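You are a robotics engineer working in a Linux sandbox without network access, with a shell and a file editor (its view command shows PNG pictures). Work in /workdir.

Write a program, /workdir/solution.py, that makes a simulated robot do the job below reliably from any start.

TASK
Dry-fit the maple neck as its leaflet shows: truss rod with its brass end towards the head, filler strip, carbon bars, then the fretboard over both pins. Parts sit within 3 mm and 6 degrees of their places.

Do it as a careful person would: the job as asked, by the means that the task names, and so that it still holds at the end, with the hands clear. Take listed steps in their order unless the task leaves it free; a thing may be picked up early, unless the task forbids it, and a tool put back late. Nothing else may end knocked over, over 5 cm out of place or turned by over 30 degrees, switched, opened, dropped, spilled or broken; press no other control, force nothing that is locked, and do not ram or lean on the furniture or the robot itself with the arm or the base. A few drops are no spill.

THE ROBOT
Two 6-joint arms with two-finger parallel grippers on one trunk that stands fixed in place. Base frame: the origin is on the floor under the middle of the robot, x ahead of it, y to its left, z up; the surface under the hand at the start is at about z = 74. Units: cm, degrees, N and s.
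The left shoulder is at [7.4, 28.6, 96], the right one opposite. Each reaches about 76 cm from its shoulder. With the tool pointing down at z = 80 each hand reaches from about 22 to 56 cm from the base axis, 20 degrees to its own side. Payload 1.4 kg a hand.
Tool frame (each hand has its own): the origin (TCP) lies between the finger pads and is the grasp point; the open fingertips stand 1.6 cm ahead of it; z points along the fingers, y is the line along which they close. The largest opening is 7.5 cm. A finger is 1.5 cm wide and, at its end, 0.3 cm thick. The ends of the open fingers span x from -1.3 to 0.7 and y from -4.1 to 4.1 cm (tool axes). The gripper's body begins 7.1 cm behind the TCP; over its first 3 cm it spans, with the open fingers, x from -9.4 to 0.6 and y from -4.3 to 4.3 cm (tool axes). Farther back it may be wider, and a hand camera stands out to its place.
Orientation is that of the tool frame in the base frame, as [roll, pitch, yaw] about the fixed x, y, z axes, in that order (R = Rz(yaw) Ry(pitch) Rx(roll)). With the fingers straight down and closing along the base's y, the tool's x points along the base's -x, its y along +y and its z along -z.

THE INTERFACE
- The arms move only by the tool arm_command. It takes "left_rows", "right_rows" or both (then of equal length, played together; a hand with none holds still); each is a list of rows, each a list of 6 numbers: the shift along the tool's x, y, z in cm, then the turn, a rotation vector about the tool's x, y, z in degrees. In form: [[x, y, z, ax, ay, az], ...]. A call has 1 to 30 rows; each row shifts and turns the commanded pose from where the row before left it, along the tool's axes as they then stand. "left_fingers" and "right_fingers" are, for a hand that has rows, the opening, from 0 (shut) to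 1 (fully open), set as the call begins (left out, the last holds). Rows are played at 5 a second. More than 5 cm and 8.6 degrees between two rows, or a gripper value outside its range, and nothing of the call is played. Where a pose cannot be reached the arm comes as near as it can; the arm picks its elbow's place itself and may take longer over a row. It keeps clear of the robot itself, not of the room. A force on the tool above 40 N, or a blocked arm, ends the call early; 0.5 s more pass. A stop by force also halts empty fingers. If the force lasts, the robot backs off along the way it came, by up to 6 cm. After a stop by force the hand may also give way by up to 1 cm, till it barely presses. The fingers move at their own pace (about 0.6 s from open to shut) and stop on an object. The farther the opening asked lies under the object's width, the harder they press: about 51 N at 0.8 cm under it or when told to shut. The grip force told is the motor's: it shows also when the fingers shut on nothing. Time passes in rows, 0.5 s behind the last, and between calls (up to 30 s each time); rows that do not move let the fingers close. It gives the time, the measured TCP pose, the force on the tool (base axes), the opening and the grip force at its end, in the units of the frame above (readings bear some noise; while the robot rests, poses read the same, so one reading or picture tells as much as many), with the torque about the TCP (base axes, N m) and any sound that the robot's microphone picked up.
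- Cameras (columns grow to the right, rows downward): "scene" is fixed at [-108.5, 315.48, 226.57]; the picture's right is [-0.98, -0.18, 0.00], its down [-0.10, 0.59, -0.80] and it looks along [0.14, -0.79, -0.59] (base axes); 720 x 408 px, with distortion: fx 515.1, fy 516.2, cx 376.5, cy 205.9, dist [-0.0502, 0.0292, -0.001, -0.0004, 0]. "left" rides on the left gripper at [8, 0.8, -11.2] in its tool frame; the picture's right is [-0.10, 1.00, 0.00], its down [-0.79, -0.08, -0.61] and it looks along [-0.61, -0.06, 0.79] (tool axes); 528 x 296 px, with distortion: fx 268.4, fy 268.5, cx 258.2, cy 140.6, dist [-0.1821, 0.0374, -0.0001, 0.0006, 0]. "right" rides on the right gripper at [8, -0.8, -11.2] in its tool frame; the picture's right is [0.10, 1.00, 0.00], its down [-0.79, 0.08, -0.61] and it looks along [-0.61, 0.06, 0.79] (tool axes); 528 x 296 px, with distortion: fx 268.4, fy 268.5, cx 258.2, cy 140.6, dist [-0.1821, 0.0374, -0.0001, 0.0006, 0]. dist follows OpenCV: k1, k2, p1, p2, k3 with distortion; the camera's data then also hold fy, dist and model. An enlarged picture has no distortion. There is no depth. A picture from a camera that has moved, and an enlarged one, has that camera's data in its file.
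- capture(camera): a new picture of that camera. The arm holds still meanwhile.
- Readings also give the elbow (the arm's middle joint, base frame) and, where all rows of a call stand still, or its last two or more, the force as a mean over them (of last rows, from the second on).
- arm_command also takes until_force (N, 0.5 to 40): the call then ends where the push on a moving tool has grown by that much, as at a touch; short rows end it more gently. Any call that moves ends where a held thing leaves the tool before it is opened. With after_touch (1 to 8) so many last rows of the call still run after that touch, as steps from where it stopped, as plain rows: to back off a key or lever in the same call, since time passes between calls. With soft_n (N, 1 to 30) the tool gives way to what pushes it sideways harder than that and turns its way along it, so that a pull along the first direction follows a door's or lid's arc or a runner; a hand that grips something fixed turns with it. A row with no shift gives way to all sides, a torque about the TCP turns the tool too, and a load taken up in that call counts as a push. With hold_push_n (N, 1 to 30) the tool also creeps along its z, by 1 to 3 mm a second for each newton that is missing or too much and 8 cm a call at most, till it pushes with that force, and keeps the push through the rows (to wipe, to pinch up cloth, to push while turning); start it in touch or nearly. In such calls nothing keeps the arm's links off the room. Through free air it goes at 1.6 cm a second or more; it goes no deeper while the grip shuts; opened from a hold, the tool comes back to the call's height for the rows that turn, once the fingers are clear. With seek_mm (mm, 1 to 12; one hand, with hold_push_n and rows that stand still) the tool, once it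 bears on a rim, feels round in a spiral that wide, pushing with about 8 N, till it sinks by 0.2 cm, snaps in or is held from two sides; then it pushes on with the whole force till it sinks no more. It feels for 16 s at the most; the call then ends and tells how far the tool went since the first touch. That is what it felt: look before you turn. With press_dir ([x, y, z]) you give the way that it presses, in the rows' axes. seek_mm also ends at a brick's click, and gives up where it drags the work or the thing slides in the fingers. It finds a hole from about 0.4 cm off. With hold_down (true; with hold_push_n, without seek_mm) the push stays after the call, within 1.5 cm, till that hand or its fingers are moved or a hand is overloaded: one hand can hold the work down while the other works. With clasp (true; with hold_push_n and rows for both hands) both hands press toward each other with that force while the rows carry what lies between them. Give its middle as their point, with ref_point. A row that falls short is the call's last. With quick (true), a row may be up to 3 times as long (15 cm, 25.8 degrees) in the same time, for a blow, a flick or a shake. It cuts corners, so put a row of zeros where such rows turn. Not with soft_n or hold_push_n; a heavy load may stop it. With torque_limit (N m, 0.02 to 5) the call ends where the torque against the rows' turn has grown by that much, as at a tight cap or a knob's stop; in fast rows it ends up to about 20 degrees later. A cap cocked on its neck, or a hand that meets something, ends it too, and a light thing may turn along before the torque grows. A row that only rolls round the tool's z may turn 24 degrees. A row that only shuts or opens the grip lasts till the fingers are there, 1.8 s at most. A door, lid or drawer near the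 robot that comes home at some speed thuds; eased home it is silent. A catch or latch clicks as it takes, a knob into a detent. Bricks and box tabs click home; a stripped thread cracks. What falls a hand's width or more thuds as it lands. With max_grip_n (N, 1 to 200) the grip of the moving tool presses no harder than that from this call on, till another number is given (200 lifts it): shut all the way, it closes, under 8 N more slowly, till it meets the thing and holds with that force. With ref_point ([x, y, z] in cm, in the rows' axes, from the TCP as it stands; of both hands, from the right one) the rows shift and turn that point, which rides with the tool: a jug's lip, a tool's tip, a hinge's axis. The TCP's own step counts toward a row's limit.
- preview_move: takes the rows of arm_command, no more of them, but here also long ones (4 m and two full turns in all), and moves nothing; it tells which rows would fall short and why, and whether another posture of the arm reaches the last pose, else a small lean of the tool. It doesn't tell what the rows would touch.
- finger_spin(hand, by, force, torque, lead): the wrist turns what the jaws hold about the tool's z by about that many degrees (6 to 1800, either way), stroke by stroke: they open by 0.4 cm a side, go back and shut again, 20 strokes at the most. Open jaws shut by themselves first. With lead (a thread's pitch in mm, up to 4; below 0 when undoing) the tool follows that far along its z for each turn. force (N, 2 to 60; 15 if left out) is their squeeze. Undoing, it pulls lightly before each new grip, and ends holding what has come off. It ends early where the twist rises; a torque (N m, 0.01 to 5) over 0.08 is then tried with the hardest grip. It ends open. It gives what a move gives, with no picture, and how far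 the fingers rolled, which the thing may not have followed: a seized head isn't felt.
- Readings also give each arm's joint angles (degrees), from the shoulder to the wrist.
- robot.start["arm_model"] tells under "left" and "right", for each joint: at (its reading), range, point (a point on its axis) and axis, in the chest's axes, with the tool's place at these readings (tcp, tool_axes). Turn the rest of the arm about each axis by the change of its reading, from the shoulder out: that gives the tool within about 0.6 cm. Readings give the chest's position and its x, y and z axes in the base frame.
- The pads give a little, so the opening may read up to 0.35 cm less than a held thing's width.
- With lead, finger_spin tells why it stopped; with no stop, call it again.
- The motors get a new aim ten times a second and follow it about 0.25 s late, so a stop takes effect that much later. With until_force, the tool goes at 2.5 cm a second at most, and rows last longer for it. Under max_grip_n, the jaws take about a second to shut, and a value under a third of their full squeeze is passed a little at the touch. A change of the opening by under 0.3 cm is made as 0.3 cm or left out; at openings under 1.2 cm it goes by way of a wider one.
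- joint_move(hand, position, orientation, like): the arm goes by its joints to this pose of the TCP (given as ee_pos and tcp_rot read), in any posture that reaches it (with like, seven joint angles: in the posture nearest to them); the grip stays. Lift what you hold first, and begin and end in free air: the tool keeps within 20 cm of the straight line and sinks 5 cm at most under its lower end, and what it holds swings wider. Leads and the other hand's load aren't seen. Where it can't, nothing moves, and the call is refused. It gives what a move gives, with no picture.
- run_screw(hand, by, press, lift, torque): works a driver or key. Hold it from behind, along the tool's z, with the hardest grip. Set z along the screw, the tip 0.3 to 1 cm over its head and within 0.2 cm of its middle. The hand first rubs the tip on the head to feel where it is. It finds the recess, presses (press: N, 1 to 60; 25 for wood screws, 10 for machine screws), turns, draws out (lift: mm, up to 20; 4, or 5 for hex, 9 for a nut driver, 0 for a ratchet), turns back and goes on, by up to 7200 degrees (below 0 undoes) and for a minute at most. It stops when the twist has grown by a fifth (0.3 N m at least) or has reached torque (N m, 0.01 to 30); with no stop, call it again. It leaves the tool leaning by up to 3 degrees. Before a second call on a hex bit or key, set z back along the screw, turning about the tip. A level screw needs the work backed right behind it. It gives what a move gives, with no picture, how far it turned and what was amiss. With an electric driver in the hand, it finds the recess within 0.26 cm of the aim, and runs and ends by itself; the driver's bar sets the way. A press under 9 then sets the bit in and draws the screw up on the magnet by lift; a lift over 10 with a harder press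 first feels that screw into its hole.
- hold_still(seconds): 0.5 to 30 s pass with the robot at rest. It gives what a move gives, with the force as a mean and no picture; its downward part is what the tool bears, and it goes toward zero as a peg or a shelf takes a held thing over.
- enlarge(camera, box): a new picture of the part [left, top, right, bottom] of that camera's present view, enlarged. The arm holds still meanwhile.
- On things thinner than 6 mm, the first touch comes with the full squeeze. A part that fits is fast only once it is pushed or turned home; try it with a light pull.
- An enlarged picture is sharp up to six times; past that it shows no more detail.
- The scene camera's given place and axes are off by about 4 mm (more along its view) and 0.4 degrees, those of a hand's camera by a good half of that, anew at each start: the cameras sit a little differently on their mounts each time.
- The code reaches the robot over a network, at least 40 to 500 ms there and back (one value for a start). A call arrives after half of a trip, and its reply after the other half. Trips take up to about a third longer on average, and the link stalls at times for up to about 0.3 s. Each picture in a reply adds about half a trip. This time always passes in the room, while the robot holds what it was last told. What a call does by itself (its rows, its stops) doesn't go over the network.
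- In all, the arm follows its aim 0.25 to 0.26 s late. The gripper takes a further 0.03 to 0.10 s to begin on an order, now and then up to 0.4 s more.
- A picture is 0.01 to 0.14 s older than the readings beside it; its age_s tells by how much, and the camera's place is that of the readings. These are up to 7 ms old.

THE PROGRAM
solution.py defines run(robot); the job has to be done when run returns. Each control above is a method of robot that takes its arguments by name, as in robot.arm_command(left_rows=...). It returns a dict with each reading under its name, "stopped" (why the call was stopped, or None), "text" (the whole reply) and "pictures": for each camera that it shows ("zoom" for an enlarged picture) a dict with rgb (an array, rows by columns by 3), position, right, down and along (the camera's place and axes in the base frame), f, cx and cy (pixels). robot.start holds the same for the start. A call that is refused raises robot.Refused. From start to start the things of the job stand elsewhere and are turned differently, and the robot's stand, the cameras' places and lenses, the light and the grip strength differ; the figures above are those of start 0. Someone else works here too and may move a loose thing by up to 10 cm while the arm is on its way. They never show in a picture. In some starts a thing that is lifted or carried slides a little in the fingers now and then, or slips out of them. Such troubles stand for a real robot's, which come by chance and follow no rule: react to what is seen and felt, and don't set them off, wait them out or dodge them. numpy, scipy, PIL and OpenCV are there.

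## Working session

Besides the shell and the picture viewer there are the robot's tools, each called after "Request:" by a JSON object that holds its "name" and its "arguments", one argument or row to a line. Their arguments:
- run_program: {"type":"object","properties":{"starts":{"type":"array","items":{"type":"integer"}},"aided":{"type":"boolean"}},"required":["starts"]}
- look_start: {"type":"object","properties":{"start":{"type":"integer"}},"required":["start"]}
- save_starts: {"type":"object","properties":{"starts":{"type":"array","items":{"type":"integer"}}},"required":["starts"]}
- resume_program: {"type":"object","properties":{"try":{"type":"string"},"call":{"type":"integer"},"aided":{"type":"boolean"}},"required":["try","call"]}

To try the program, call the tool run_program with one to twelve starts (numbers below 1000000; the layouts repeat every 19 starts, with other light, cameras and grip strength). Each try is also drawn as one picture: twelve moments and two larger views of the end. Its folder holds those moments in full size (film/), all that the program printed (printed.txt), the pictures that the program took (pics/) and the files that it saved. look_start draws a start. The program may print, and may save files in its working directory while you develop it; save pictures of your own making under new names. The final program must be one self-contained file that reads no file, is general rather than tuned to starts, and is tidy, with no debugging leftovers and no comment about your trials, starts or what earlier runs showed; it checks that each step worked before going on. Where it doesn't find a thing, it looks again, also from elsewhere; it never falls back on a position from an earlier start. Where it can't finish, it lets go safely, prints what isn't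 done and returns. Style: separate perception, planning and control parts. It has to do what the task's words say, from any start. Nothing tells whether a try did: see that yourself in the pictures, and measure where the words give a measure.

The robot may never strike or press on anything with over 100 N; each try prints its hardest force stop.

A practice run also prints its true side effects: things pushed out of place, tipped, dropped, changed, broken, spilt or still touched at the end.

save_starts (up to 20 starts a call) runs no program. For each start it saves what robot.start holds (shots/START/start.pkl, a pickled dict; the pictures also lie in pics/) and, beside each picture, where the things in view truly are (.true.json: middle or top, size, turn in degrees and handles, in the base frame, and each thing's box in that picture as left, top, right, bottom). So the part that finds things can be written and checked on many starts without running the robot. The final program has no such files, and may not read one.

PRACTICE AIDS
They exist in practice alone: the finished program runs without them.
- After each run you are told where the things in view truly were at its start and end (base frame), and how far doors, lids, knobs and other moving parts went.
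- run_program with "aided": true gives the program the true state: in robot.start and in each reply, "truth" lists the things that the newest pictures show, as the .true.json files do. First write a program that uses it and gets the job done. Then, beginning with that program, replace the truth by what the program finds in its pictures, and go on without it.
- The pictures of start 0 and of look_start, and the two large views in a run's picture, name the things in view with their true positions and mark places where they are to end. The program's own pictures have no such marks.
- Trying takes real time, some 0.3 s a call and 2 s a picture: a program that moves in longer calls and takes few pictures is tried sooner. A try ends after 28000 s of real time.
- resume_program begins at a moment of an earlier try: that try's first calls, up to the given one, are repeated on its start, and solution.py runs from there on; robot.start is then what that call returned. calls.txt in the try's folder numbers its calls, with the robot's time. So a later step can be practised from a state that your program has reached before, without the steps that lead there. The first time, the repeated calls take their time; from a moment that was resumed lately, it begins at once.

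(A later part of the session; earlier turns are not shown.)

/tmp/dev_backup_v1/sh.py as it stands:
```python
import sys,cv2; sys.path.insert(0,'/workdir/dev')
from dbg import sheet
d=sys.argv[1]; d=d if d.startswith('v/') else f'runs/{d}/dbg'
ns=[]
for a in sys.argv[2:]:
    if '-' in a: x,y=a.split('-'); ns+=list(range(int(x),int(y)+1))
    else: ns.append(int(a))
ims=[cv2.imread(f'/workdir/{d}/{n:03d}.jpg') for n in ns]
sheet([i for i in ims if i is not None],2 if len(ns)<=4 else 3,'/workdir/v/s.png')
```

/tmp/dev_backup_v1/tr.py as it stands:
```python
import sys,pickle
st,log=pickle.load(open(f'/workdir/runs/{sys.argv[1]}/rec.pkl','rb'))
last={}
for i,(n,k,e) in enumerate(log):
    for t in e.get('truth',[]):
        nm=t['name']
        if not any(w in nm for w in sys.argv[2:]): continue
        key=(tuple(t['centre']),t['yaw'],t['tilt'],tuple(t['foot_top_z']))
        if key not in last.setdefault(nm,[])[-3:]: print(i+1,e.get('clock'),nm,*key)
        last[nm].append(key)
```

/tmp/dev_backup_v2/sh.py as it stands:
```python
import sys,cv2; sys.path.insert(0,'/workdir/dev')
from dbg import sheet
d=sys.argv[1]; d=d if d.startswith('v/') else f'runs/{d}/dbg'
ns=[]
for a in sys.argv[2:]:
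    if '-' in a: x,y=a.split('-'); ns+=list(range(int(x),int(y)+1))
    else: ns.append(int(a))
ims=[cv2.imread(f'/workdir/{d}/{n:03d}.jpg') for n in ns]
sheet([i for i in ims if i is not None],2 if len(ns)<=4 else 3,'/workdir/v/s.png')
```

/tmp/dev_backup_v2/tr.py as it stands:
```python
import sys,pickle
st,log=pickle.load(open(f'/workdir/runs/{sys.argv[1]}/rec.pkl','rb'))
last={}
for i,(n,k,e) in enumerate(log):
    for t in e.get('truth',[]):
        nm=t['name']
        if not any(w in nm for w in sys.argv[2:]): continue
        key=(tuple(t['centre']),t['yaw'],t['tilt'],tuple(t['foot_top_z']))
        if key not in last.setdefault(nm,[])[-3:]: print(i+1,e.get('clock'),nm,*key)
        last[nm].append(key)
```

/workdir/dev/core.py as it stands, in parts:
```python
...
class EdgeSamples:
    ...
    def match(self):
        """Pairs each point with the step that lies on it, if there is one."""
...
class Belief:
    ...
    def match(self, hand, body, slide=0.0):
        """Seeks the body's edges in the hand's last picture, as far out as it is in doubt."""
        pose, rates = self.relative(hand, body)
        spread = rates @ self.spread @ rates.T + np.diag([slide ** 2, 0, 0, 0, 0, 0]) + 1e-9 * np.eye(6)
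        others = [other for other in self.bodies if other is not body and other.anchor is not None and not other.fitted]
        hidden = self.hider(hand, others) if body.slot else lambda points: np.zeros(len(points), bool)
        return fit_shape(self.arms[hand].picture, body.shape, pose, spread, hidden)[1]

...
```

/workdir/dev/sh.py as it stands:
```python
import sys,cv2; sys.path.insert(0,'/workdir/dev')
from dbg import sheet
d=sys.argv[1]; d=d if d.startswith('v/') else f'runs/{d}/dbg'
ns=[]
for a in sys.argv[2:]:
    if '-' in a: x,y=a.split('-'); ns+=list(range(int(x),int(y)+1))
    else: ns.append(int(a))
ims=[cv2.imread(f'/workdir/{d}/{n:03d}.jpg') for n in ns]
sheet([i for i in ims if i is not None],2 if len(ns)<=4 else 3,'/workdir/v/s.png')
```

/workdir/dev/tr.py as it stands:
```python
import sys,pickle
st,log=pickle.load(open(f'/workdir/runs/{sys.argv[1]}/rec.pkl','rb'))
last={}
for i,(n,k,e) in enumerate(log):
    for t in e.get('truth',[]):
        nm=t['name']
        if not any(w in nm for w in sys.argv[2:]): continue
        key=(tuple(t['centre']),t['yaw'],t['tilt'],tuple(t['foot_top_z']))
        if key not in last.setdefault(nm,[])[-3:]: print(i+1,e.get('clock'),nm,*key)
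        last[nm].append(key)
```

Request:
{"name": "run_program", "arguments": {
  "starts": [0,1,2,3,4,5,10,12],
  "aided": true
}}

```text
start 0: the program ran to its end; ended at 444 s after 356 calls; force stops 0; side effects: none; picture: runs/054_start0/film.png
truly, at the start (base frame, cm): truss rod middle [30.7, -10.5, 75.7], turned -96.0 degrees; mahogany filler strip middle [24.7, -9.8, 75.5], turned -96.0 degrees; carbon bar middle [27.7, -10.3, 75.7], turned -96.0 degrees; carbon bar middle [33.6, -11.7, 75.7], turned -96.0 degrees; slotted fretboard middle [56.1, 0.8, 75.5], turned -87.0 degrees; strip rest middle [29.2, -10.0, 74.7], turned -96.0 degrees; tuner bushing middle [26.5, 35.5, 75.6], turned -5.0 degrees; fretboard rest middle [56.1, 0.8, 74.6], turned -87.0 degrees; tuner bushing middle [26.5, 38.7, 75.6], turned -22.0 degrees; tuner bushing middle [26.5, 41.9, 75.6], turned -39.0 degrees; bushing block middle [26.5, 43.5, 74.8], turned -90.0 degrees; slotted bone nut middle [31.8, 43.5, 74.5], turned -86.0 degrees
truly, at the end (base frame, cm): mahogany filler strip middle [24.9, -9.8, 75.5], turned -96.0 degrees; carbon bar middle [33.8, -11.8, 75.7], turned -97.0 degrees; slotted fretboard middle [44.0, 0.0, 77.7], turned -90.0 degrees; strip rest middle [29.4, -10.0, 74.7], turned -96.0 degrees; slotted bone nut middle [31.8, 43.5, 74.5], turned -86.0 degrees; fretboard rest middle [56.0, 0.7, 74.6], turned -87.0 degrees; bushing block middle [26.5, 43.5, 74.8], turned -90.0 degrees; neck leaflet middle [72.6, -6.2, 87.3], turned -90.0 degrees; neck rest middle [54.0, 62.6, 75.0], turned -90.0 degrees
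[ 45.2] DROP rod carry 0.4 from z 8.6 -> x 7.7 out -8.3 yaw -6 tilt 0 z [0.  0.9]
[ 45.2] TROUBLE dropped
[154.8] rod r there True proud [] []
[154.8] OK truss rod
[193.1] DROP bar carry 0.9 from z 8.5 -> x 3.1 out -1.4 yaw -3 tilt 0 z [3.4 4.3]
[193.1] TROUBLE dropped
[205.8] bar l there False proud [] []
[267.4] retry bar
[301.4] bar l there True proud [] []
[301.4] OK first carbon bar
[343.7] DROP board carry 0.8 from z 8.0 -> x 1.7 out 1.3 yaw -1 tilt 1 z [3.4 4.7]
[343.7] TROUBLE dropped
[443.6] left True [-0.06 -0.01  0.06 -0.06 -0.01  0.09 -0.06 -0.    0.11]
[443.6] OK fretboard
real 646 sim 443.6 at 11:41:18

start 1: the program ran to its end; ended at 755 s after 409 calls; force stops 1, the hardest at 41 N; side effects: none; picture: runs/054_start1/film.png
truly, at the start (base frame, cm): truss rod middle [31.2, -19.8, 75.7], turned -137.0 degrees; mahogany filler strip middle [27.1, -15.4, 75.5], turned -137.0 degrees; carbon bar middle [29.1, -17.7, 75.7], turned -137.0 degrees; carbon bar middle [32.6, -22.6, 75.7], turned -137.0 degrees; slotted fretboard middle [44.4, -41.7, 75.5], turned -135.0 degrees; fretboard rest middle [44.4, -41.7, 74.6], turned -135.0 degrees; strip rest middle [30.4, -18.5, 74.7], turned -137.0 degrees; neck leaflet middle [57.5, -50.6, 87.3], turned -134.0 degrees; tuner bushing middle [50.9, 6.4, 75.6], turned -50.0 degrees; tuner bushing middle [53.2, 8.6, 75.6], turned -67.0 degrees; tuner bushing middle [55.4, 10.9, 75.6], turned -84.0 degrees; bushing block middle [56.6, 12.0, 74.8], turned -135.0 degrees; tuner bushing middle [57.7, 13.2, 75.6], turned -101.0 degrees; slotted bone nut middle [60.3, 8.3, 74.5], turned -131.0 degrees; tuner bushing middle [60.0, 15.4, 75.6], turned -118.0 degrees
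truly, at the end (base frame, cm): truss rod middle [36.5, -28.3, 76.5], turned -134.0 degrees; mahogany filler strip middle [26.1, -16.1, 75.7], turned -138.0 degrees; carbon bar middle [29.0, -17.6, 75.7], turned -137.0 degrees; carbon bar middle [5.4, 20.8, 4.8], turned 12.0 degrees; slotted fretboard middle [38.1, -31.2, 77.7], turned -135.0 degrees; bushing block middle [56.6, 12.0, 74.8], turned -135.0 degrees; strip rest middle [30.3, -18.5, 74.7], turned -137.0 degrees; fretboard rest middle [44.4, -41.7, 74.6], turned -135.0 degrees; neck leaflet middle [57.5, -50.6, 87.3], turned -134.0 degrees
[ 71.8] TROUBLE the right arm did not finish a move: stopped in row 5 (right hand): the held thing left the tool; the commanded pose is now the measured one
[150.4] TROUBLE the right arm did not finish a move: stopped in row 8 (right hand): the held thing left the tool; the commanded pose is now the measured one
[228.9] TROUBLE the right arm did not finish a move: stopped in row 7 (right hand): the held thing left the tool; the commanded pose is now the measured one
[302.8] PASS truss rod right True
[302.8] TROUBLE the truss rod cannot be passed to the other hand
[313.5] PASS truss rod right True
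[313.5] TROUBLE the truss rod cannot be passed to the other hand
[324.9] DROP rod carry 0.5 from z 8.8 -> x -1.6 out -3.9 yaw 2 tilt 90 z [2. 3.]
[333.7] FAILED truss rod the truss rod cannot be passed to the other hand x -1.6 out -3.9 yaw 2 tilt 90 z [2. 3.]
[395.4] DROP bar carry 0.5 from z 8.3 -> x -2.4 out -3.0 yaw 2 tilt 45 z [2.2 3.6]
[395.4] TROUBLE dropped
[413.6] bar r there False proud [] []
[471.2] TROUBLE the right arm did not finish a move: stopped in row 7 (right hand): the force on the tool passed its limit at 41 N (the readings are from after the stop); the commanded pose is now the measured one
[473.7] PASS first carbon bar right True
[488.0] TROUBLE the first carbon bar does not show in the fingers
[543.8] TROUBLE the right arm did not finish a move: out of reach
[565.7] TROUBLE the right arm did not finish a move: out of reach
[572.7] FAILED first carbon bar the right arm did not finish a move: out of reach x -3.8 out -15.9 yaw -1 tilt 0 z [1.2 2.1]
[615.2] DROP board lift from z 7.1 -> x 2.0 out 11.8 yaw 1 tilt 0 z [1.2 1.8]
[615.2] TROUBLE dropped
[754.4] left True [ 0.06 -0.02  0.07  0.06  0.    0.08  0.06  0.03  0.09]
[754.4] OK fretboard
real 928 sim 754.4 at 11:45:59

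start 2: the program ran to its end; ended at 683 s after 440 calls; force stops 0; side effects: none; picture: runs/054_start2/film.png
truly, at the start (base frame, cm): truss rod middle [35.5, -12.4, 75.7], turned -91.0 degrees; mahogany filler strip middle [29.5, -12.2, 75.5], turned -91.0 degrees; carbon bar middle [32.5, -12.4, 75.7], turned -91.0 degrees; carbon bar middle [38.5, -13.2, 75.7], turned -91.0 degrees; slotted fretboard middle [59.7, -13.9, 75.5], turned -92.0 degrees; strip rest middle [34.0, -12.0, 74.7], turned -91.0 degrees; tuner bushing middle [31.5, 25.5, 75.6], turned -5.0 degrees; tuner bushing middle [31.5, 28.7, 75.6], turned -22.0 degrees; tuner bushing middle [31.5, 31.9, 75.6], turned -39.0 degrees; bushing block middle [31.5, 33.5, 74.8], turned -90.0 degrees; fretboard rest middle [59.7, -13.9, 74.6], turned -92.0 degrees; tuner bushing middle [31.5, 35.1, 75.6], turned -56.0 degrees; slotted bone nut middle [36.8, 33.5, 74.5], turned -86.0 degrees; tuner bushing middle [31.5, 38.3, 75.6], turned -73.0 degrees
truly, at the end (base frame, cm): truss rod middle [36.3, -12.4, 75.7], turned -90.0 degrees; carbon bar middle [37.0, -13.7, 75.9], turned -89.0 degrees; slotted fretboard middle [49.0, -10.0, 77.7], turned -90.0 degrees; fretboard rest middle [59.7, -13.9, 74.6], turned -92.0 degrees; strip rest middle [33.5, -12.0, 74.7], turned -90.0 degrees; bushing block middle [31.5, 33.5, 74.8], turned -90.0 degrees; neck leaflet middle [76.4, -13.0, 87.3], turned -94.0 degrees; gold tuner middle [33.6, 48.5, 76.0], turned -90.0 degrees
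[ 49.2] DROP rod carry 0.1 from z 7.9 -> x 1.9 out -12.7 yaw -0 tilt 90 z [1.1 1.9]
[ 49.2] TROUBLE dropped
[117.0] TROUBLE the truss rod is not in the fingers
[182.4] TROUBLE the truss rod is caught by its corners
[247.8] TROUBLE the truss rod is caught by its corners
[314.8] TROUBLE the truss rod is caught by its corners
[326.7] FAILED truss rod the truss rod is caught by its corners x 1.9 out -13.0 yaw 1 tilt 0 z [1.2 2.1]
[371.7] DROP bar carry 0.4 from z 9.2 -> x -0.0 out -9.1 yaw 1 tilt 0 z [0.  0.9]
[371.7] TROUBLE dropped
[388.3] bar r there False proud [] []
[509.9] bar r there True proud [] []
[509.9] OK first carbon bar
[564.4] DROP board carry 0.3 from z 6.8 -> x 1.7 out 6.6 yaw -4 tilt 3 z [0.7 3.6]
[564.4] TROUBLE dropped
[682.5] left True [-0.02  0.03  0.09 -0.02 -0.    0.06 -0.02 -0.04  0.04]
[682.5] OK fretboard
real 853 sim 682.5 at 11:44:44

start 3: the program ran to its end; ended at 726 s after 581 calls; force stops 0; side effects: none; picture: runs/054_start3/film.png
truly, at the start (base frame, cm): truss rod middle [34.9, -8.9, 75.7], turned -95.0 degrees; mahogany filler strip middle [29.0, -8.3, 75.5], turned -95.0 degrees; carbon bar middle [32.0, -8.7, 75.7], turned -95.0 degrees; carbon bar middle [37.8, -10.1, 75.7], turned -95.0 degrees; slotted fretboard middle [59.4, -8.1, 75.5], turned -90.0 degrees; strip rest middle [33.5, -8.4, 74.7], turned -95.0 degrees; tuner bushing middle [31.5, 30.5, 75.6], turned -5.0 degrees; tuner bushing middle [31.5, 33.7, 75.6], turned -22.0 degrees; tuner bushing middle [31.5, 36.9, 75.6], turned -39.0 degrees; fretboard rest middle [59.4, -8.1, 74.6], turned -90.0 degrees; bushing block middle [31.5, 38.5, 74.8], turned -90.0 degrees; tuner bushing middle [31.5, 40.1, 75.6], turned -56.0 degrees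; slotted bone nut middle [36.8, 38.5, 74.5], turned -86.0 degrees; tuner bushing middle [31.5, 43.3, 75.6], turned -73.0 degrees
truly, at the end (base frame, cm): truss rod middle [49.0, -6.1, 76.3], turned -90.0 degrees; carbon bar middle [42.0, -5.5, 74.5], turned -89.0 degrees; slotted fretboard middle [49.0, -5.0, 77.7], turned -90.0 degrees; strip rest middle [33.2, -8.4, 74.7], turned -96.0 degrees; fretboard rest middle [59.4, -8.1, 74.6], turned -90.0 degrees; slotted bone nut middle [36.8, 38.5, 74.5], turned -86.0 degrees; bushing block middle [31.5, 38.5, 74.8], turned -90.0 degrees; neck leaflet middle [76.6, -11.2, 87.3], turned -91.0 degrees
[ 44.6] DROP rod carry 0.8 from z 8.6 -> x 2.7 out -2.8 yaw -2 tilt 0 z [3.4 4.4]
[ 44.6] TROUBLE dropped
[129.2] retry rod
[146.0] retry rod
[157.2] retry rod
[159.4] TROUBLE the truss rod did not go into its channel
[176.1] retry rod
[186.5] retry rod
[218.6] rod r there True proud [] []
[218.6] OK truss rod
[256.1] DROP bar carry 0.5 from z 9.5 -> x 1.4 out -7.8 yaw -0 tilt 0 z [0.  0.9]
[256.1] TROUBLE dropped
[270.3] bar r there False proud [] []
[317.0] TROUBLE the first carbon bar is not in the fingers
[397.0] TROUBLE the fingers did not get to the first carbon bar
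[488.9] bar r there True proud [] []
[488.9] OK first carbon bar
[543.7] TROUBLE the right arm did not finish a move: stopped in row 7 (right hand): the held thing left the tool; the commanded pose is now the measured one
[604.5] DROP board lift from z 6.6 -> x 4.8 out 5.9 yaw -7 tilt 3 z [0.8 3.7]
[604.5] TROUBLE dropped
[725.2] left True [ 0.03 -0.04  0.09  0.03 -0.02  0.07  0.04 -0.01  0.05]
[725.2] OK fretboard
real 952 sim 725.2 at 11:46:51

start 4: the program ran to its end; ended at 647 s after 474 calls; force stops 0; side effects: none; picture: runs/054_start4/film.png
truly, at the start (base frame, cm): truss rod middle [39.5, -3.1, 75.7], turned -40.0 degrees; mahogany filler strip middle [35.6, -7.7, 75.5], turned -40.0 degrees; carbon bar middle [37.6, -5.5, 75.7], turned -40.0 degrees; carbon bar middle [42.0, -1.4, 75.7], turned -40.0 degrees; slotted fretboard middle [46.4, 25.9, 75.5], turned -48.0 degrees; strip rest middle [38.2, -4.1, 74.7], turned -40.0 degrees; fretboard rest middle [46.4, 25.9, 74.6], turned -48.0 degrees; neck leaflet middle [61.3, 33.3, 87.3], turned -44.0 degrees
truly, at the end (base frame, cm): mahogany filler strip middle [35.6, -7.7, 75.5], turned -40.0 degrees; carbon bar middle [42.0, -1.4, 75.7], turned -40.0 degrees; slotted fretboard middle [38.2, 17.0, 77.7], turned -45.0 degrees; strip rest middle [38.2, -4.0, 74.7], turned -40.0 degrees; fretboard rest middle [46.4, 25.8, 74.6], turned -48.0 degrees; bushing block middle [-5.0, 35.4, 74.8], turned -45.0 degrees; neck leaflet middle [61.3, 33.3, 87.3], turned -44.0 degrees; gold tuner middle [-14.1, 47.4, 76.0], turned -45.0 degrees; tuner leaflet middle [18.6, 77.3, 87.3], turned -45.0 degrees; neck rest middle [0.9, 68.3, 75.0], turned -45.0 degrees
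[ 54.3] DROP rod carry 0.5 from z 7.9 -> x 10.6 out -5.7 yaw 2 tilt 0 z [0.  0.9]
[ 54.3] TROUBLE dropped
[134.7] TROUBLE the fingers did not get to the truss rod
[203.6] TROUBLE the fingers did not get to the truss rod
[314.0] rod l there True proud [] []
[314.0] OK truss rod
[352.4] DROP bar lift from z 7.6 -> x 15.8 out -15.5 yaw 5 tilt 0 z [1.2 2.1]
[352.4] TROUBLE dropped
[460.3] bar l there True proud [] []
[460.3] OK first carbon bar
[485.2] TROUBLE the left arm did not finish a move: stopped in row 10 (left hand): the held thing left the tool; the commanded pose is now the measured one
[550.4] DROP board carry 0.9 from z 8.5 -> x 0.3 out 1.7 yaw -0 tilt 9 z [3.2 5.3]
[550.4] TROUBLE dropped
[646.3] left True [-0.01  0.04  0.08 -0.01  0.01  0.08 -0.01 -0.01  0.09]
[646.3] OK fretboard
real 854 sim 646.3 at 11:44:45

start 5: the program ran to its end; ended at 584 s after 435 calls; force stops 0; side effects: none; picture: runs/054_start5/film.png
truly, at the start (base frame, cm): truss rod middle [40.7, -17.2, 75.7], turned -83.0 degrees; mahogany filler strip middle [34.7, -17.9, 75.5], turned -83.0 degrees; carbon bar middle [37.7, -17.6, 75.7], turned -83.0 degrees; carbon bar middle [43.8, -17.6, 75.7], turned -83.0 degrees; slotted fretboard middle [65.0, -15.0, 75.5], turned -91.0 degrees; strip rest middle [39.2, -17.0, 74.7], turned -83.0 degrees; tuner bushing middle [36.5, 25.5, 75.6], turned -5.0 degrees; tuner bushing middle [36.5, 28.7, 75.6], turned -22.0 degrees; tuner bushing middle [36.5, 31.9, 75.6], turned -39.0 degrees; fretboard rest middle [65.0, -15.0, 74.6], turned -91.0 degrees; bushing block middle [36.5, 33.5, 74.8], turned -90.0 degrees; tuner bushing middle [36.5, 35.1, 75.6], turned -56.0 degrees; slotted bone nut middle [41.8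, 33.5, 74.5], turned -86.0 degrees
truly, at the end (base frame, cm): truss rod middle [54.0, -11.1, 76.3], turned -90.0 degrees; mahogany filler strip middle [34.6, -17.9, 75.5], turned -83.0 degrees; carbon bar middle [47.5, -15.7, 74.5], turned -89.0 degrees; carbon bar middle [55.4, -9.9, 76.9], turned -90.0 degrees; slotted fretboard middle [59.9, -12.6, 75.7], turned -89.0 degrees; tuner bushing middle [36.5, 28.7, 75.6], turned -22.0 degrees; tuner bushing middle [36.5, 25.5, 75.6], turned -5.0 degrees; tuner bushing middle [36.5, 31.9, 75.6], turned -39.0 degrees; tuner bushing middle [36.5, 35.1, 75.6], turned -56.0 degrees; bushing block middle [36.5, 33.5, 74.8], turned -90.0 degrees; tuner bushing middle [36.5, 38.3, 75.6], turned -73.0 degrees; tuner bushing middle [36.5, 41.5, 75.6], turned -90.0 degrees; strip rest middle [39.0, -17.0, 74.7], turned -83.0 degrees; slotted bone nut middle [41.8, 33.5, 74.5], turned -86.0 degrees; gold tuner middle [38.6, 48.5, 76.0], turned -90.0 degrees; gold tuner middle [38.6, 54.4, 76.0], turned -95.0 degrees
[ 53.4] DROP rod carry 0.9 from z 8.5 -> x 2.3 out -2.1 yaw 1 tilt 0 z [3.4 4.3]
[ 53.4] TROUBLE dropped
[160.9] rod r there True proud [] []
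[160.9] OK truss rod
[196.1] DROP bar carry 0.2 from z 8.5 -> x 7.6 out -11.3 yaw 7 tilt 0 z [1.2 2.1]
[196.1] TROUBLE dropped
[212.2] bar r there False proud [] []
[272.5] TROUBLE the fingers did not get to the first carbon bar
[374.5] bar r there True proud [] []
[374.5] OK first carbon bar
[438.2] DROP board carry 0.8 from z 7.9 -> x 2.4 out 4.9 yaw 1 tilt 33 z [-0.4  3.8]
[438.2] TROUBLE dropped
[473.0] TROUBLE the fretboard is out of reach
[507.0] TROUBLE the fretboard is out of reach
[539.8] TROUBLE the fretboard is out of reach
[573.2] TROUBLE the fretboard is out of reach
[581.4] FAILED fretboard the fretboard is out of reach x 2.4 out 4.9 yaw 1 tilt 33 z [-0.4  3.8]
real 728 sim 584.3 at 11:43:07

start 10: the program ran to its end; ended at 1569 s after 880 calls; force stops 0; side effects: none; picture: runs/054_start10/film.png
truly, at the start (base frame, cm): truss rod middle [31.8, -23.0, 75.7], turned -95.0 degrees; mahogany filler strip middle [25.8, -22.5, 75.5], turned -95.0 degrees; carbon bar middle [28.8, -22.9, 75.7], turned -95.0 degrees; carbon bar middle [34.7, -24.1, 75.7], turned -95.0 degrees; slotted fretboard middle [56.1, -12.9, 75.5], turned -88.0 degrees; strip rest middle [30.3, -22.6, 74.7], turned -95.0 degrees; tuner bushing middle [26.5, 20.5, 75.6], turned -5.0 degrees; tuner bushing middle [26.5, 23.7, 75.6], turned -22.0 degrees; tuner bushing middle [26.5, 26.9, 75.6], turned -39.0 degrees; fretboard rest middle [56.1, -12.9, 74.6], turned -88.0 degrees; bushing block middle [26.5, 28.5, 74.8], turned -90.0 degrees; slotted bone nut middle [31.8, 28.5, 74.5], turned -86.0 degrees; tuner bushing middle [26.5, 30.1, 75.6], turned -56.0 degrees; tuner bushing middle [26.5, 33.3, 75.6], turned -73.0 degrees
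truly, at the end (base frame, cm): truss rod middle [44.0, -16.1, 76.3], turned -90.0 degrees; mahogany filler strip middle [23.0, -22.6, 75.5], turned -93.0 degrees; carbon bar middle [25.9, -22.5, 75.7], turned -93.0 degrees; slotted fretboard middle [45.0, -15.2, 78.2], turned -90.0 degrees; bushing block middle [26.5, 28.5, 74.8], turned -90.0 degrees; strip rest middle [27.5, -22.5, 74.7], turned -93.0 degrees; neck rest middle [54.0, 47.7, 75.0], turned -90.0 degrees; fretboard rest middle [56.1, -12.9, 74.6], turned -87.0 degrees; fretted mahogany neck middle [54.0, 48.5, 77.3], turned -90.0 degrees
[ 60.7] DROP rod carry 0.2 from z 8.4 -> x 7.1 out -10.8 yaw -6 tilt 90 z [0.9 2.3]
[ 60.7] TROUBLE dropped
[132.0] TROUBLE the truss rod is not in the fingers
[214.2] TROUBLE the truss rod is not in the fingers
[286.8] PASS truss rod left True
[377.2] rod r there True proud [] []
[377.2] OK truss rod
[425.3] DROP bar lift from z 8.2 -> x 7.7 out -18.2 yaw -4 tilt 47 z [1.2 2.2]
[425.3] TROUBLE dropped
[500.0] PASS first carbon bar right True
[540.8] TROUBLE the left hand did not get hold of the first carbon bar
[540.8] PASS first carbon bar right True
[571.2] TROUBLE the left hand did not get hold of the first carbon bar
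[571.2] PASS first carbon bar right True
[596.1] TROUBLE the left hand did not get hold of the first carbon bar
[596.1] PASS first carbon bar right True
[623.5] TROUBLE the left hand did not get hold of the first carbon bar
[623.5] PASS first carbon bar right True
[649.4] TROUBLE the left hand did not get hold of the first carbon bar
[664.7] FAILED first carbon bar the left hand did not get hold of the first carbon bar x 7.7 out -18.2 yaw -4 tilt 47 z [1.2 2.2]
[725.7] DROP board carry 0.4 from z 7.6 -> x -0.1 out 7.8 yaw -0 tilt 9 z [1.1 2.8]
[725.7] TROUBLE dropped
[850.7] retry board
[890.7] retry board
[937.5] retry board
[987.5] retry board
[991.0] TROUBLE the fretboard did not go over its pins
[1040.4] retry board
[1080.8] retry board
[1123.7] retry board
[1165.6] retry board
[1168.9] TROUBLE the fretboard did not go over its pins
[1219.6] retry board
[1264.5] retry board
[1304.0] retry board
[1354.4] retry board
[1357.7] TROUBLE the fretboard did not go over its pins
[1397.9] retry board
[1443.4] retry board
[1491.2] retry board
[1540.1] retry board
[1543.5] TROUBLE the fretboard did not go over its pins
[1559.3] FAILED fretboard the fretboard did not go over its pins x 0.9 out 1.0 yaw -1 tilt 10 z [3.3 5. ]
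real 1984 sim 1568.3 at 12:04:01

start 12: the program ran to its end; ended at 604 s after 410 calls; force stops 0; side effects: none; picture: runs/054_start12/film.png
truly, at the start (base frame, cm): truss rod middle [30.3, -17.3, 75.7], turned -91.0 degrees; mahogany filler strip middle [24.3, -17.1, 75.5], turned -91.0 degrees; carbon bar middle [27.3, -17.3, 75.7], turned -91.0 degrees; carbon bar middle [33.3, -18.2, 75.7], turned -91.0 degrees; slotted fretboard middle [55.8, -10.9, 75.5], turned -89.0 degrees; strip rest middle [28.8, -16.9, 74.7], turned -91.0 degrees; tuner bushing middle [26.5, 25.5, 75.6], turned -5.0 degrees; tuner bushing middle [26.5, 28.7, 75.6], turned -22.0 degrees; tuner bushing middle [26.5, 31.9, 75.6], turned -39.0 degrees; bushing block middle [26.5, 33.5, 74.8], turned -90.0 degrees; fretboard rest middle [55.8, -10.9, 74.6], turned -89.0 degrees; slotted bone nut middle [31.8, 33.5, 74.5], turned -86.0 degrees; tuner bushing middle [26.5, 35.1, 75.6], turned -56.0 degrees; tuner bushing middle [26.5, 38.3, 75.6], turned -73.0 degrees
truly, at the end (base frame, cm): truss rod middle [30.3, -16.0, 75.7], turned -82.0 degrees; carbon bar middle [31.5, -18.1, 75.8], turned -81.0 degrees; slotted fretboard middle [44.0, -10.1, 77.7], turned -90.0 degrees; strip rest middle [27.4, -17.2, 74.7], turned -83.0 degrees; bushing block middle [26.5, 33.5, 74.8], turned -90.0 degrees; fretboard rest middle [55.8, -10.9, 74.6], turned -89.0 degrees; neck leaflet middle [71.9, -12.3, 87.3], turned -89.0 degrees
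[ 49.1] DROP rod carry 0.2 from z 8.2 -> x 6.2 out -11.8 yaw 1 tilt 8 z [1.1 2.6]
[ 49.1] TROUBLE dropped
[119.7] TROUBLE the truss rod is not in the fingers
[179.7] TROUBLE the truss rod is caught by its corners
[238.7] TROUBLE the truss rod is caught by its corners
[293.9] TROUBLE the truss rod is not in the fingers
[306.6] FAILED truss rod the truss rod is not in the fingers x 6.4 out -13.1 yaw 8 tilt 13 z [1.1 2.3]
[353.1] DROP bar carry 0.6 from z 9.6 -> x 3.6 out -4.7 yaw 3 tilt 4 z [0.  3.4]
[353.1] TROUBLE dropped
[371.2] bar r there False proud [] []
[462.7] bar r there True proud [] []
[462.7] OK first carbon bar
[499.9] DROP board carry 0.4 from z 6.9 -> x 0.7 out 8.1 yaw 1 tilt 10 z [1.1 2.9]
[499.9] TROUBLE dropped
[603.6] left True [ 0.05 -0.01  0.09  0.05  0.    0.07  0.05  0.01  0.05]
[603.6] OK fretboard
real 727 sim 603.6 at 11:43:07
```

```bash
cd /workdir; cat > dev/lg.py <<'EOF'
"""lg.py RUN t0 t1 [all]: log lines between two times"""
import sys,re
t=0;a,b=float(sys.argv[2]),float(sys.argv[3]); full=len(sys.argv)>4; n=0
for l in open(f'/workdir/runs/{sys.argv[1]}/log.txt'):
    m=re.match(r'\[\s*([\d.]+)\]',l) or re.match(r'   go \w (\d+)s',l)
    if m: t=float(m[1])
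    if a<=t<=b and (full or l.startswith('[') ) and not l.startswith('   TEXT'):
        n+=1
        if n<=70: print(l.rstrip().replace('array(','').replace('np.float64','')[:190])
EOF
python3 dev/lg.py 054_start1 18 73 all; python3 dev/tr.py 054_start1 truss | head -30
```

```text
   go r 24s #10 [ 23.8 -39.8  99.1] dq [-63.5 -10.7  14.2   5.3 -10.  -16.3] eq [-0.1 -0.5 -0.2  0.2 -0.1 -0.2] e [-0.07  0.02  0.22] F [2.3, -0.4, 1.5] gap 7.51
   pic 7 r z1.0 neck 418/0.97 |neck [ 0.46 -0.06 -0.14] [ 0.59 -0.88  0.37]
   pic 8 r z4.2 neck 405/1.00 |neck [-0.15 -0.13  0.19] [ 0.08 -0.33 -0.15] |fing [ 0.01 -0.07 -0.16] [ 0.1  -0.03 -0.04]
   go l 29s #13 [26.8 -7.3 95.1] dq [19.1 -8.1  3.4 19.1 -2.9 -1. ] eq [ 0.2  0.3  0.3 -0.2 -0.1 -0.3] e [-0.12 -0.02 -0.32] F [2.0, -5.1, 1.2] gap 7.51
   pic 9 l z1.0 neck 206/0.99 |neck [-0.1   0.06  0.25] [ 0.63 -0.04  0.  ]
   go r 33s #15 [ 21.4 -30.2  97.7] dq [ 13.2 -10.3  10.2  10.6  -1.8  63.1] eq [-0.4 -0.6  0.2 -0.2 -0.2 -0.2] e [-0.02 -0.05  0.06] F [1.5, -2.0, 1.8] gap 7.51
   pic 10 r z1.0 neck 308/0.97 rod 31/0.96/0.89
[ 32.9] candidates [(28.6, [ 30.5, -19.7,  76.1]))]
   pic 11 l z3.2 rod 127/1.00/1.00
   pic 12 l z4.3 rod 116/0.99/0.97
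   pic 13 r z2.7 rod 91/0.92/0.94 |rod [-0.11  0.3   0.01] [-0.15 -0.02  0.2 ]
[ 32.9] ends [{3}, {3}]
[ 32.9] truss rod right [ 30.61 -19.9   76.15] grip [-0.05  0.    1.2 ] [0. 0. 0.]
   go l 41s #20 [28.3 27.9 97.4] dq [-56.5 -31.9  35.1  11.8   0.1   4. ] eq [ 0.1  0.2 -0.4 -0.  -0.   0.4] e [ 0.18 -0.06  0.06] F [2.6, -1.4, 1.0] gap 7.51
   go r 47s #21 [ 31.  -19.2  83.2] dq [ 43.6  45.1  -6.5 -38.1   0.4 -95.7] eq [ 0.   0.1 -0.   0.4  0.1  0.2] e [-0.18 -0.09 -0.02] F [-3.2, -1.9, 0.6] gap 7.51
   go l 52s #22 [43.6 -0.3 85.6] dq [ 29.6  35.3 -13.4 -50.4 -22.7 -39.5] eq [ 0.1  0.2 -0.5  0.4  0.1 -0. ] e [ 0.08 -0.07  0.04] F [-2.4, 2.6, 0.6] gap 7.51
   pic 14 l z1.0 neck 99/0.98 rod 104/0.89/0.77 |neck [ 0.01 -0.12 -0.2 ] [-0.37  0.23 -0.04] |rod [ 0.14  0.12 -0.03] [ 0.18 -0.02  0.01]
   pic 15 r z1.0 neck 177/0.95 rod 51/1.00 |neck [ 0.06 -0.04 -0.04] [-0.4   0.05 -0.15]
   pic 16 l z2.9 neck 43/1.00 rod 155/0.99/1.00
[ 52.0] see [3, 2, 3]
[ 52.0] brass -1 [ 0.    0.    0.01 -0.01]
   go r 56s #26 [ 30.9 -19.3  78.8] dq [ -0.2   6.1   4.1 -10.4  -0.2  -0.1] eq [-0.1 -0.2  0.2  0.1 -0.1 -0. ] e [-0.13 -0.12  0.02] F [0.2, -0.2, 1.6] gap 2.81
   pic 17 r z2.2 rod 65/1.00
[ 56.5] grasp miss [ 0.16 -0.1   1.54]
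   go r 59s #28 [ 30.9 -19.3  77.2] dq [ 0.2  2.6  0.7 -3.4  0.2  0. ] eq [ 0.1 -0.   0.2 -0.2  0.2  0.2] e [-0.09 -0.04 -0.05] F [0.4, -0.3, 2.4] gap 2.81
   pic 18 r z2.1 rod 64/1.00
[ 59.3] grasp miss [ 0.1  -0.08 -0.02]
[ 61.5] gap 0.52
   pic 19 r z2.1 rod 55/1.00
   go r 66s #32 [ 34.5 -19.4  83. ] dq [ -2.5  -3.2 -13.   16.   -0.1  -2.5] eq [ 0.   0.6 -0.  -0.3  0.2 -0.1] e [ 0.03 -0.04 -0.3 ] F [-0.2, -0.1, -3.8] gap 0.52
   pic 20 r z2.1 neck 43/1.00 rod 55/1.00
   pic 21 l z1.0 neck 60/0.97 rod 81/0.95/0.91 |rod [-0.15  0.03 -0.12] [-0.04  0.09  0.21]
   pic 22 r z1.0 neck 256/0.99 rod 23/1.00 |neck [0.16 0.02 0.  ] [-0.18 -0.07 -0.02]
   pic 23 l z3.1 neck 239/1.00 rod 132/0.98/0.91
[ 66.3] see [3, 2, 3]
[ 66.3] truss rod in hand 0.52 [ 0.09  0.   -0.04] [ 0.03 -0.1  -0.22]
   go r 72s #38 [ 37.  -30.   83.7] dq [-20.2  -1.1  -0.7   2.6  -0.2 -21.2] eq [ 2.1  0.3  0.2 -0.8  0.3  2. ] e [ 0.02  1.17 -0.28] F [-0.7, 0.3, 0.1] gap 0.0
[ 71.8] TROUBLE the right arm did not finish a move: stopped in row 5 (right hand): the held thing left the tool; the commanded pose is now the measured one
1 2.8 truss rod (31.2, -19.8, 75.7) -137.0 0 (75.2, 76.1)
30 61.5 truss rod (31.1, -19.8, 75.7) -137.0 0 (75.2, 76.1)
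32 66.3 truss rod (34.7, -19.7, 81.3) -136.0 1 (80.8, 81.8)
37 70.8 truss rod (35.5, -24.4, 74.4) -134.0 90 (73.9, 74.9)
75 146.2 truss rod (35.4, -24.3, 74.4) -134.0 90 (73.9, 74.9)
77 149.4 truss rod (35.2, -24.5, 74.4) -134.0 90 (73.9, 74.9)
121 227.9 truss rod (34.9, -24.6, 74.4) -134.0 90 (73.9, 74.9)
159 299.5 truss rod (34.9, -24.5, 74.4) -135.0 90 (73.9, 74.9)
161 302.8 truss rod (34.7, -24.5, 80.0) -135.0 90 (79.4, 80.6)
166 313.5 truss rod (34.6, -24.5, 83.8) -135.0 90 (83.1, 84.5)
167 321.6 truss rod (36.3, -28.1, 82.4) -135.0 89 (81.9, 83.0)
168 323.2 truss rod (35.9, -27.7, 76.5) -134.0 90 (76.0, 77.0)
243 467.6 truss rod (36.5, -28.3, 76.5) -134.0 90 (76.0, 77.0)
```

```bash
cd /workdir; python3 dev/lg.py 054_start1 120 151 all | grep -v "   pic"; echo; python3 dev/lg.py 054_start1 200 229;  python3 dev/lg.py 054_start1 275 325; grep -n "^ *7[5-7] \|^ *12[1-3] " runs/054_start1/calls.txt | cut -c1-250
```

```text
   go l 121s #60 [47.9 -5.3 85.4] dq [-22.4  16.3 -16.5   9.1 -19.1 -32.1] eq [-0.4 -0.3 -0.4  0.7  0.8  0.5] e [0.29 0.43 0.36] F [-6.1, 4.2, -0.7] gap 7.51
[121.2]    attitudes [39.4]
   go r 129s #63 [ 23.5 -40.   85.6] dq [-22.4 -23.   25.9 -13.   34.5 117.1] eq [-0.6  0.3 -0.5  0.9 -0.2  0.8] e [-0.15 -0.04  0.11] F [2.6, -1.6, -0.8] gap 7.51
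[129.4] examined [3, 3] True [ 34.85 -24.81  74.53] 0
[129.4] truss rod right [ 34.85 -24.81  74.53] grip [7.82 0.   1.24] [-0. -5.  0.]
   go r 135s #66 [ 30.2 -30.2  81.7] dq [ 41.1  15.4  -6.3  -5.1   3.3 -50.9] eq [-0.8  0.7 -0.6  0.6 -0.3  0.6] e [-0.03 -0.23 -0.07] F [-4.0, -1.2, -0.4] gap 7.51
   go l 137s #67 [46.7 -6.4 85. ] dq [ 1.7  0.9  0.  -0.2 -0.2  0.2] eq [-0.2 -0.2 -0.7  0.9  0.8  0.6] e [0.22 0.28 0.42] F [-4.6, 4.7, 0.4] gap 7.51
[136.8] see [3, 2, 3]
[136.8] brass -1 [ 0.04  0.03  0.43 -0.  ]
   go r 141s #71 [ 29.9 -30.1  77.4] dq [  1.1   6.3   4.6 -11.8   0.5  -0.3] eq [-1.   0.4 -0.8  1.1 -0.6  0.5] e [-0.01 -0.22  0.07] F [0.7, -0.2, 2.4] gap 1.77
[141.2] grasp miss [0.23 0.04 1.63]
   go r 144s #73 [ 29.9 -29.9  75.8] dq [ 1.   2.5  1.4 -4.7  0.5 -0.5] eq [-0.5  0.4 -0.5  0.7 -0.3  0.4] e [-0.04 -0.11 -0.  ] F [0.0, -1.4, 1.9] gap 1.77
[144.1] grasp miss [ 0.11 -0.05  0.01]
[146.2] gap 0.87
   go r 150s #78 [ 30.  -29.8  81.4] dq [  0.1 -10.7  -3.7  14.4  -0.1   0.1] eq [-0.   0.9  0.1 -1.1  0.  -0.1] e [ 0.17  0.01 -0.44] F [0.3, 0.7, 0.6] gap 0.0
[150.4] TROUBLE the right arm did not finish a move: stopped in row 8 (right hand): the held thing left the tool; the commanded pose is now the measured one

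[203.8] examined [3, 3] True [ 34.51 -24.95  74.73] 0
[203.8] truss rod right [ 34.51 -24.95  74.73] grip [ 8.21 -0.    1.28] [ 0. 10.  0.]
[210.1] see [3, 2, 3]
[210.1] brass -1 [ 0.01  0.01  0.42 -0.  ]
[214.7] grasp miss [ 0.3  -0.22  1.48]
[217.4] grasp miss [ 0.18 -0.33 -0.09]
[220.1] grasp miss [ 0.08 -0.28 -0.08]
[222.9] grasp miss [-0.08  0.01  0.11]
[225.0] gap 0.84
[228.9] TROUBLE the right arm did not finish a move: stopped in row 7 (right hand): the held thing left the tool; the commanded pose is now the measured one
[282.7] examined [3, 3] True [ 34.25 -25.01  74.74] 1
[282.7] truss rod right [ 34.25 -25.01  74.74] grip [7.26 0.   1.26] [ -0. -25.   0.]
[290.2] see [3, 2, 3]
[290.2] brass -1 [ 0.01  0.01  0.4  -0.  ]
[294.7] grasp miss [ 0.13 -0.19  1.62]
[297.4] grasp miss [ 0.09 -0.15 -0.02]
[299.5] gap 0.87
[302.8] see [3, 2, 3]
[302.8] truss rod in hand 0.87 [ 0.16 -0.04 -0.04] [-0.09 -0.    0.23]
[302.8] PASS truss rod right True
[302.8] pass options 0 995 [ 0.01 -0.02 -0.08 -0.1  -0.6  -0.62 -0.79 -0.81 -1.22 -1.24 -1.56 -1.59 -1.8  -1.83 -1.88 -1.89 -1.9  -1.9  -2.38 -2.4  -2.55 -2.57 -2.81 -2.83] None
[302.8] TROUBLE the truss rod cannot be passed to the other hand
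[313.5] PASS truss rod right True
[313.5] pass options 0 995 [ 0.01 -0.02 -0.08 -0.1  -0.6  -0.62 -0.79 -0.81 -1.22 -1.24 -1.56 -1.59 -1.8  -1.83 -1.88 -1.89 -1.9  -1.9  -2.38 -2.4  -2.55 -2.57 -2.81 -2.83] None
[313.5] TROUBLE the truss rod cannot be passed to the other hand
[324.9] DROP rod carry 0.5 from z 8.8 -> x -1.6 out -3.9 yaw 2 tilt 90 z [2. 3.]
75:75 146.2 s arm_command
76:76 146.5 s enlarge
77:77 149.4 s arm_command
121:121 227.9 s arm_command
122:122 228.9 s joint_move
123:123 230.5 s arm_command
```

```bash
cd /workdir; for d in runs/0[2-5]*; do n=$(grep -h "left the tool" $d/calls.txt $d/printed.txt 2>/dev/null | wc -l); [ $n -gt 0 ] && echo -n "$(basename $d):$n "; done; echo; grep -h "left the tool" runs/046*/calls.txt | head -3 | cut -c1-200; python3 dev/sh.py 054_start1 $(grep -E "^   pic" runs/054_start1/log.txt | awk '$2>0{print $2}' | head -0) 2>/dev/null; python3 dev/lg.py 054_start1 140 147 all | grep pic | cut -c1-60;  python3 dev/lg.py 054_start1 222 226 all | grep pic | cut -c1-60; python3 dev/lg.py 054_start1 297 303 all | grep pic | cut -c1-60
```

```text
023_start37:1 023_start41:1 026_start37:1 028_start37:1 028_start38:1 028_start39:2 028_start41:1 029_start7:1 032_start44:1 033_start104:1 033_start112:1 033_start93:1 047_start212:2 047_start214:1 048_start1:3 048_start4:2 049_start0:1 049_start1:1 049_start3:1 050_start212:1 051_start13:1 051_start2:1 052_start0:1 052_start1:1 052_start2:1 052_start4:1 053_start224:1 053_start226:1 054_start1:3 054_start3:1 054_start4:1 
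   pic 43 r z2.3 neck 84/1.00 rod 64/0.97
   pic 44 r z2.1 neck 73/1.00 rod 65/1.00
   pic 45 r z2.1 neck 76/1.00 rod 53/1.00
   pic 67 r z2.2 neck 43/1.00 rod 64/1.00
   pic 68 r z2.2 neck 49/1.00 rod 57/1.00
   pic 88 r z2.2 neck 90/1.00 rod 65/0.83
   pic 89 r z2.2 neck 63/1.00 rod 49/0.83
   pic 90 r z2.2 neck 182/1.00 rod 48/1.00 |rod [0.   0.   0
   pic 91 l z1.0 neck 140/0.99 rod 58/0.96/1.00
   pic 92 r z1.0 neck 221/0.97 rod 24/1.00
   pic 93 l z3.2 neck 372/1.00 rod 120/1.00/1.00
```

```bash
cd /workdir; ls; wc -l dev/c*.py; cat dev/drop.json; ls runs 2>/dev/null | tail -5
```

```text
__pycache__
dev
mont.py
montage.py
pics
runs
shots
solution.py
start0
v
   200 dev/c1_geom.py
   159 dev/c2_models.py
   172 dev/c3_vision.py
   284 dev/c4_belief.py
   247 dev/c5_find.py
   346 dev/c6_plan.py
   169 dev/c7_control.py
   327 dev/c8_survey.py
   640 dev/c9_job.py
    16 dev/cc.py
    19 dev/collect.py
  2544 dev/core.py
  1272 dev/core_old.py
  6395 total
{"seed":5,"attempts":6,"parts":[0,2,4],"lift":0.2,"stop":0}
054_start12
054_start2
054_start3
054_start4
054_start5
```

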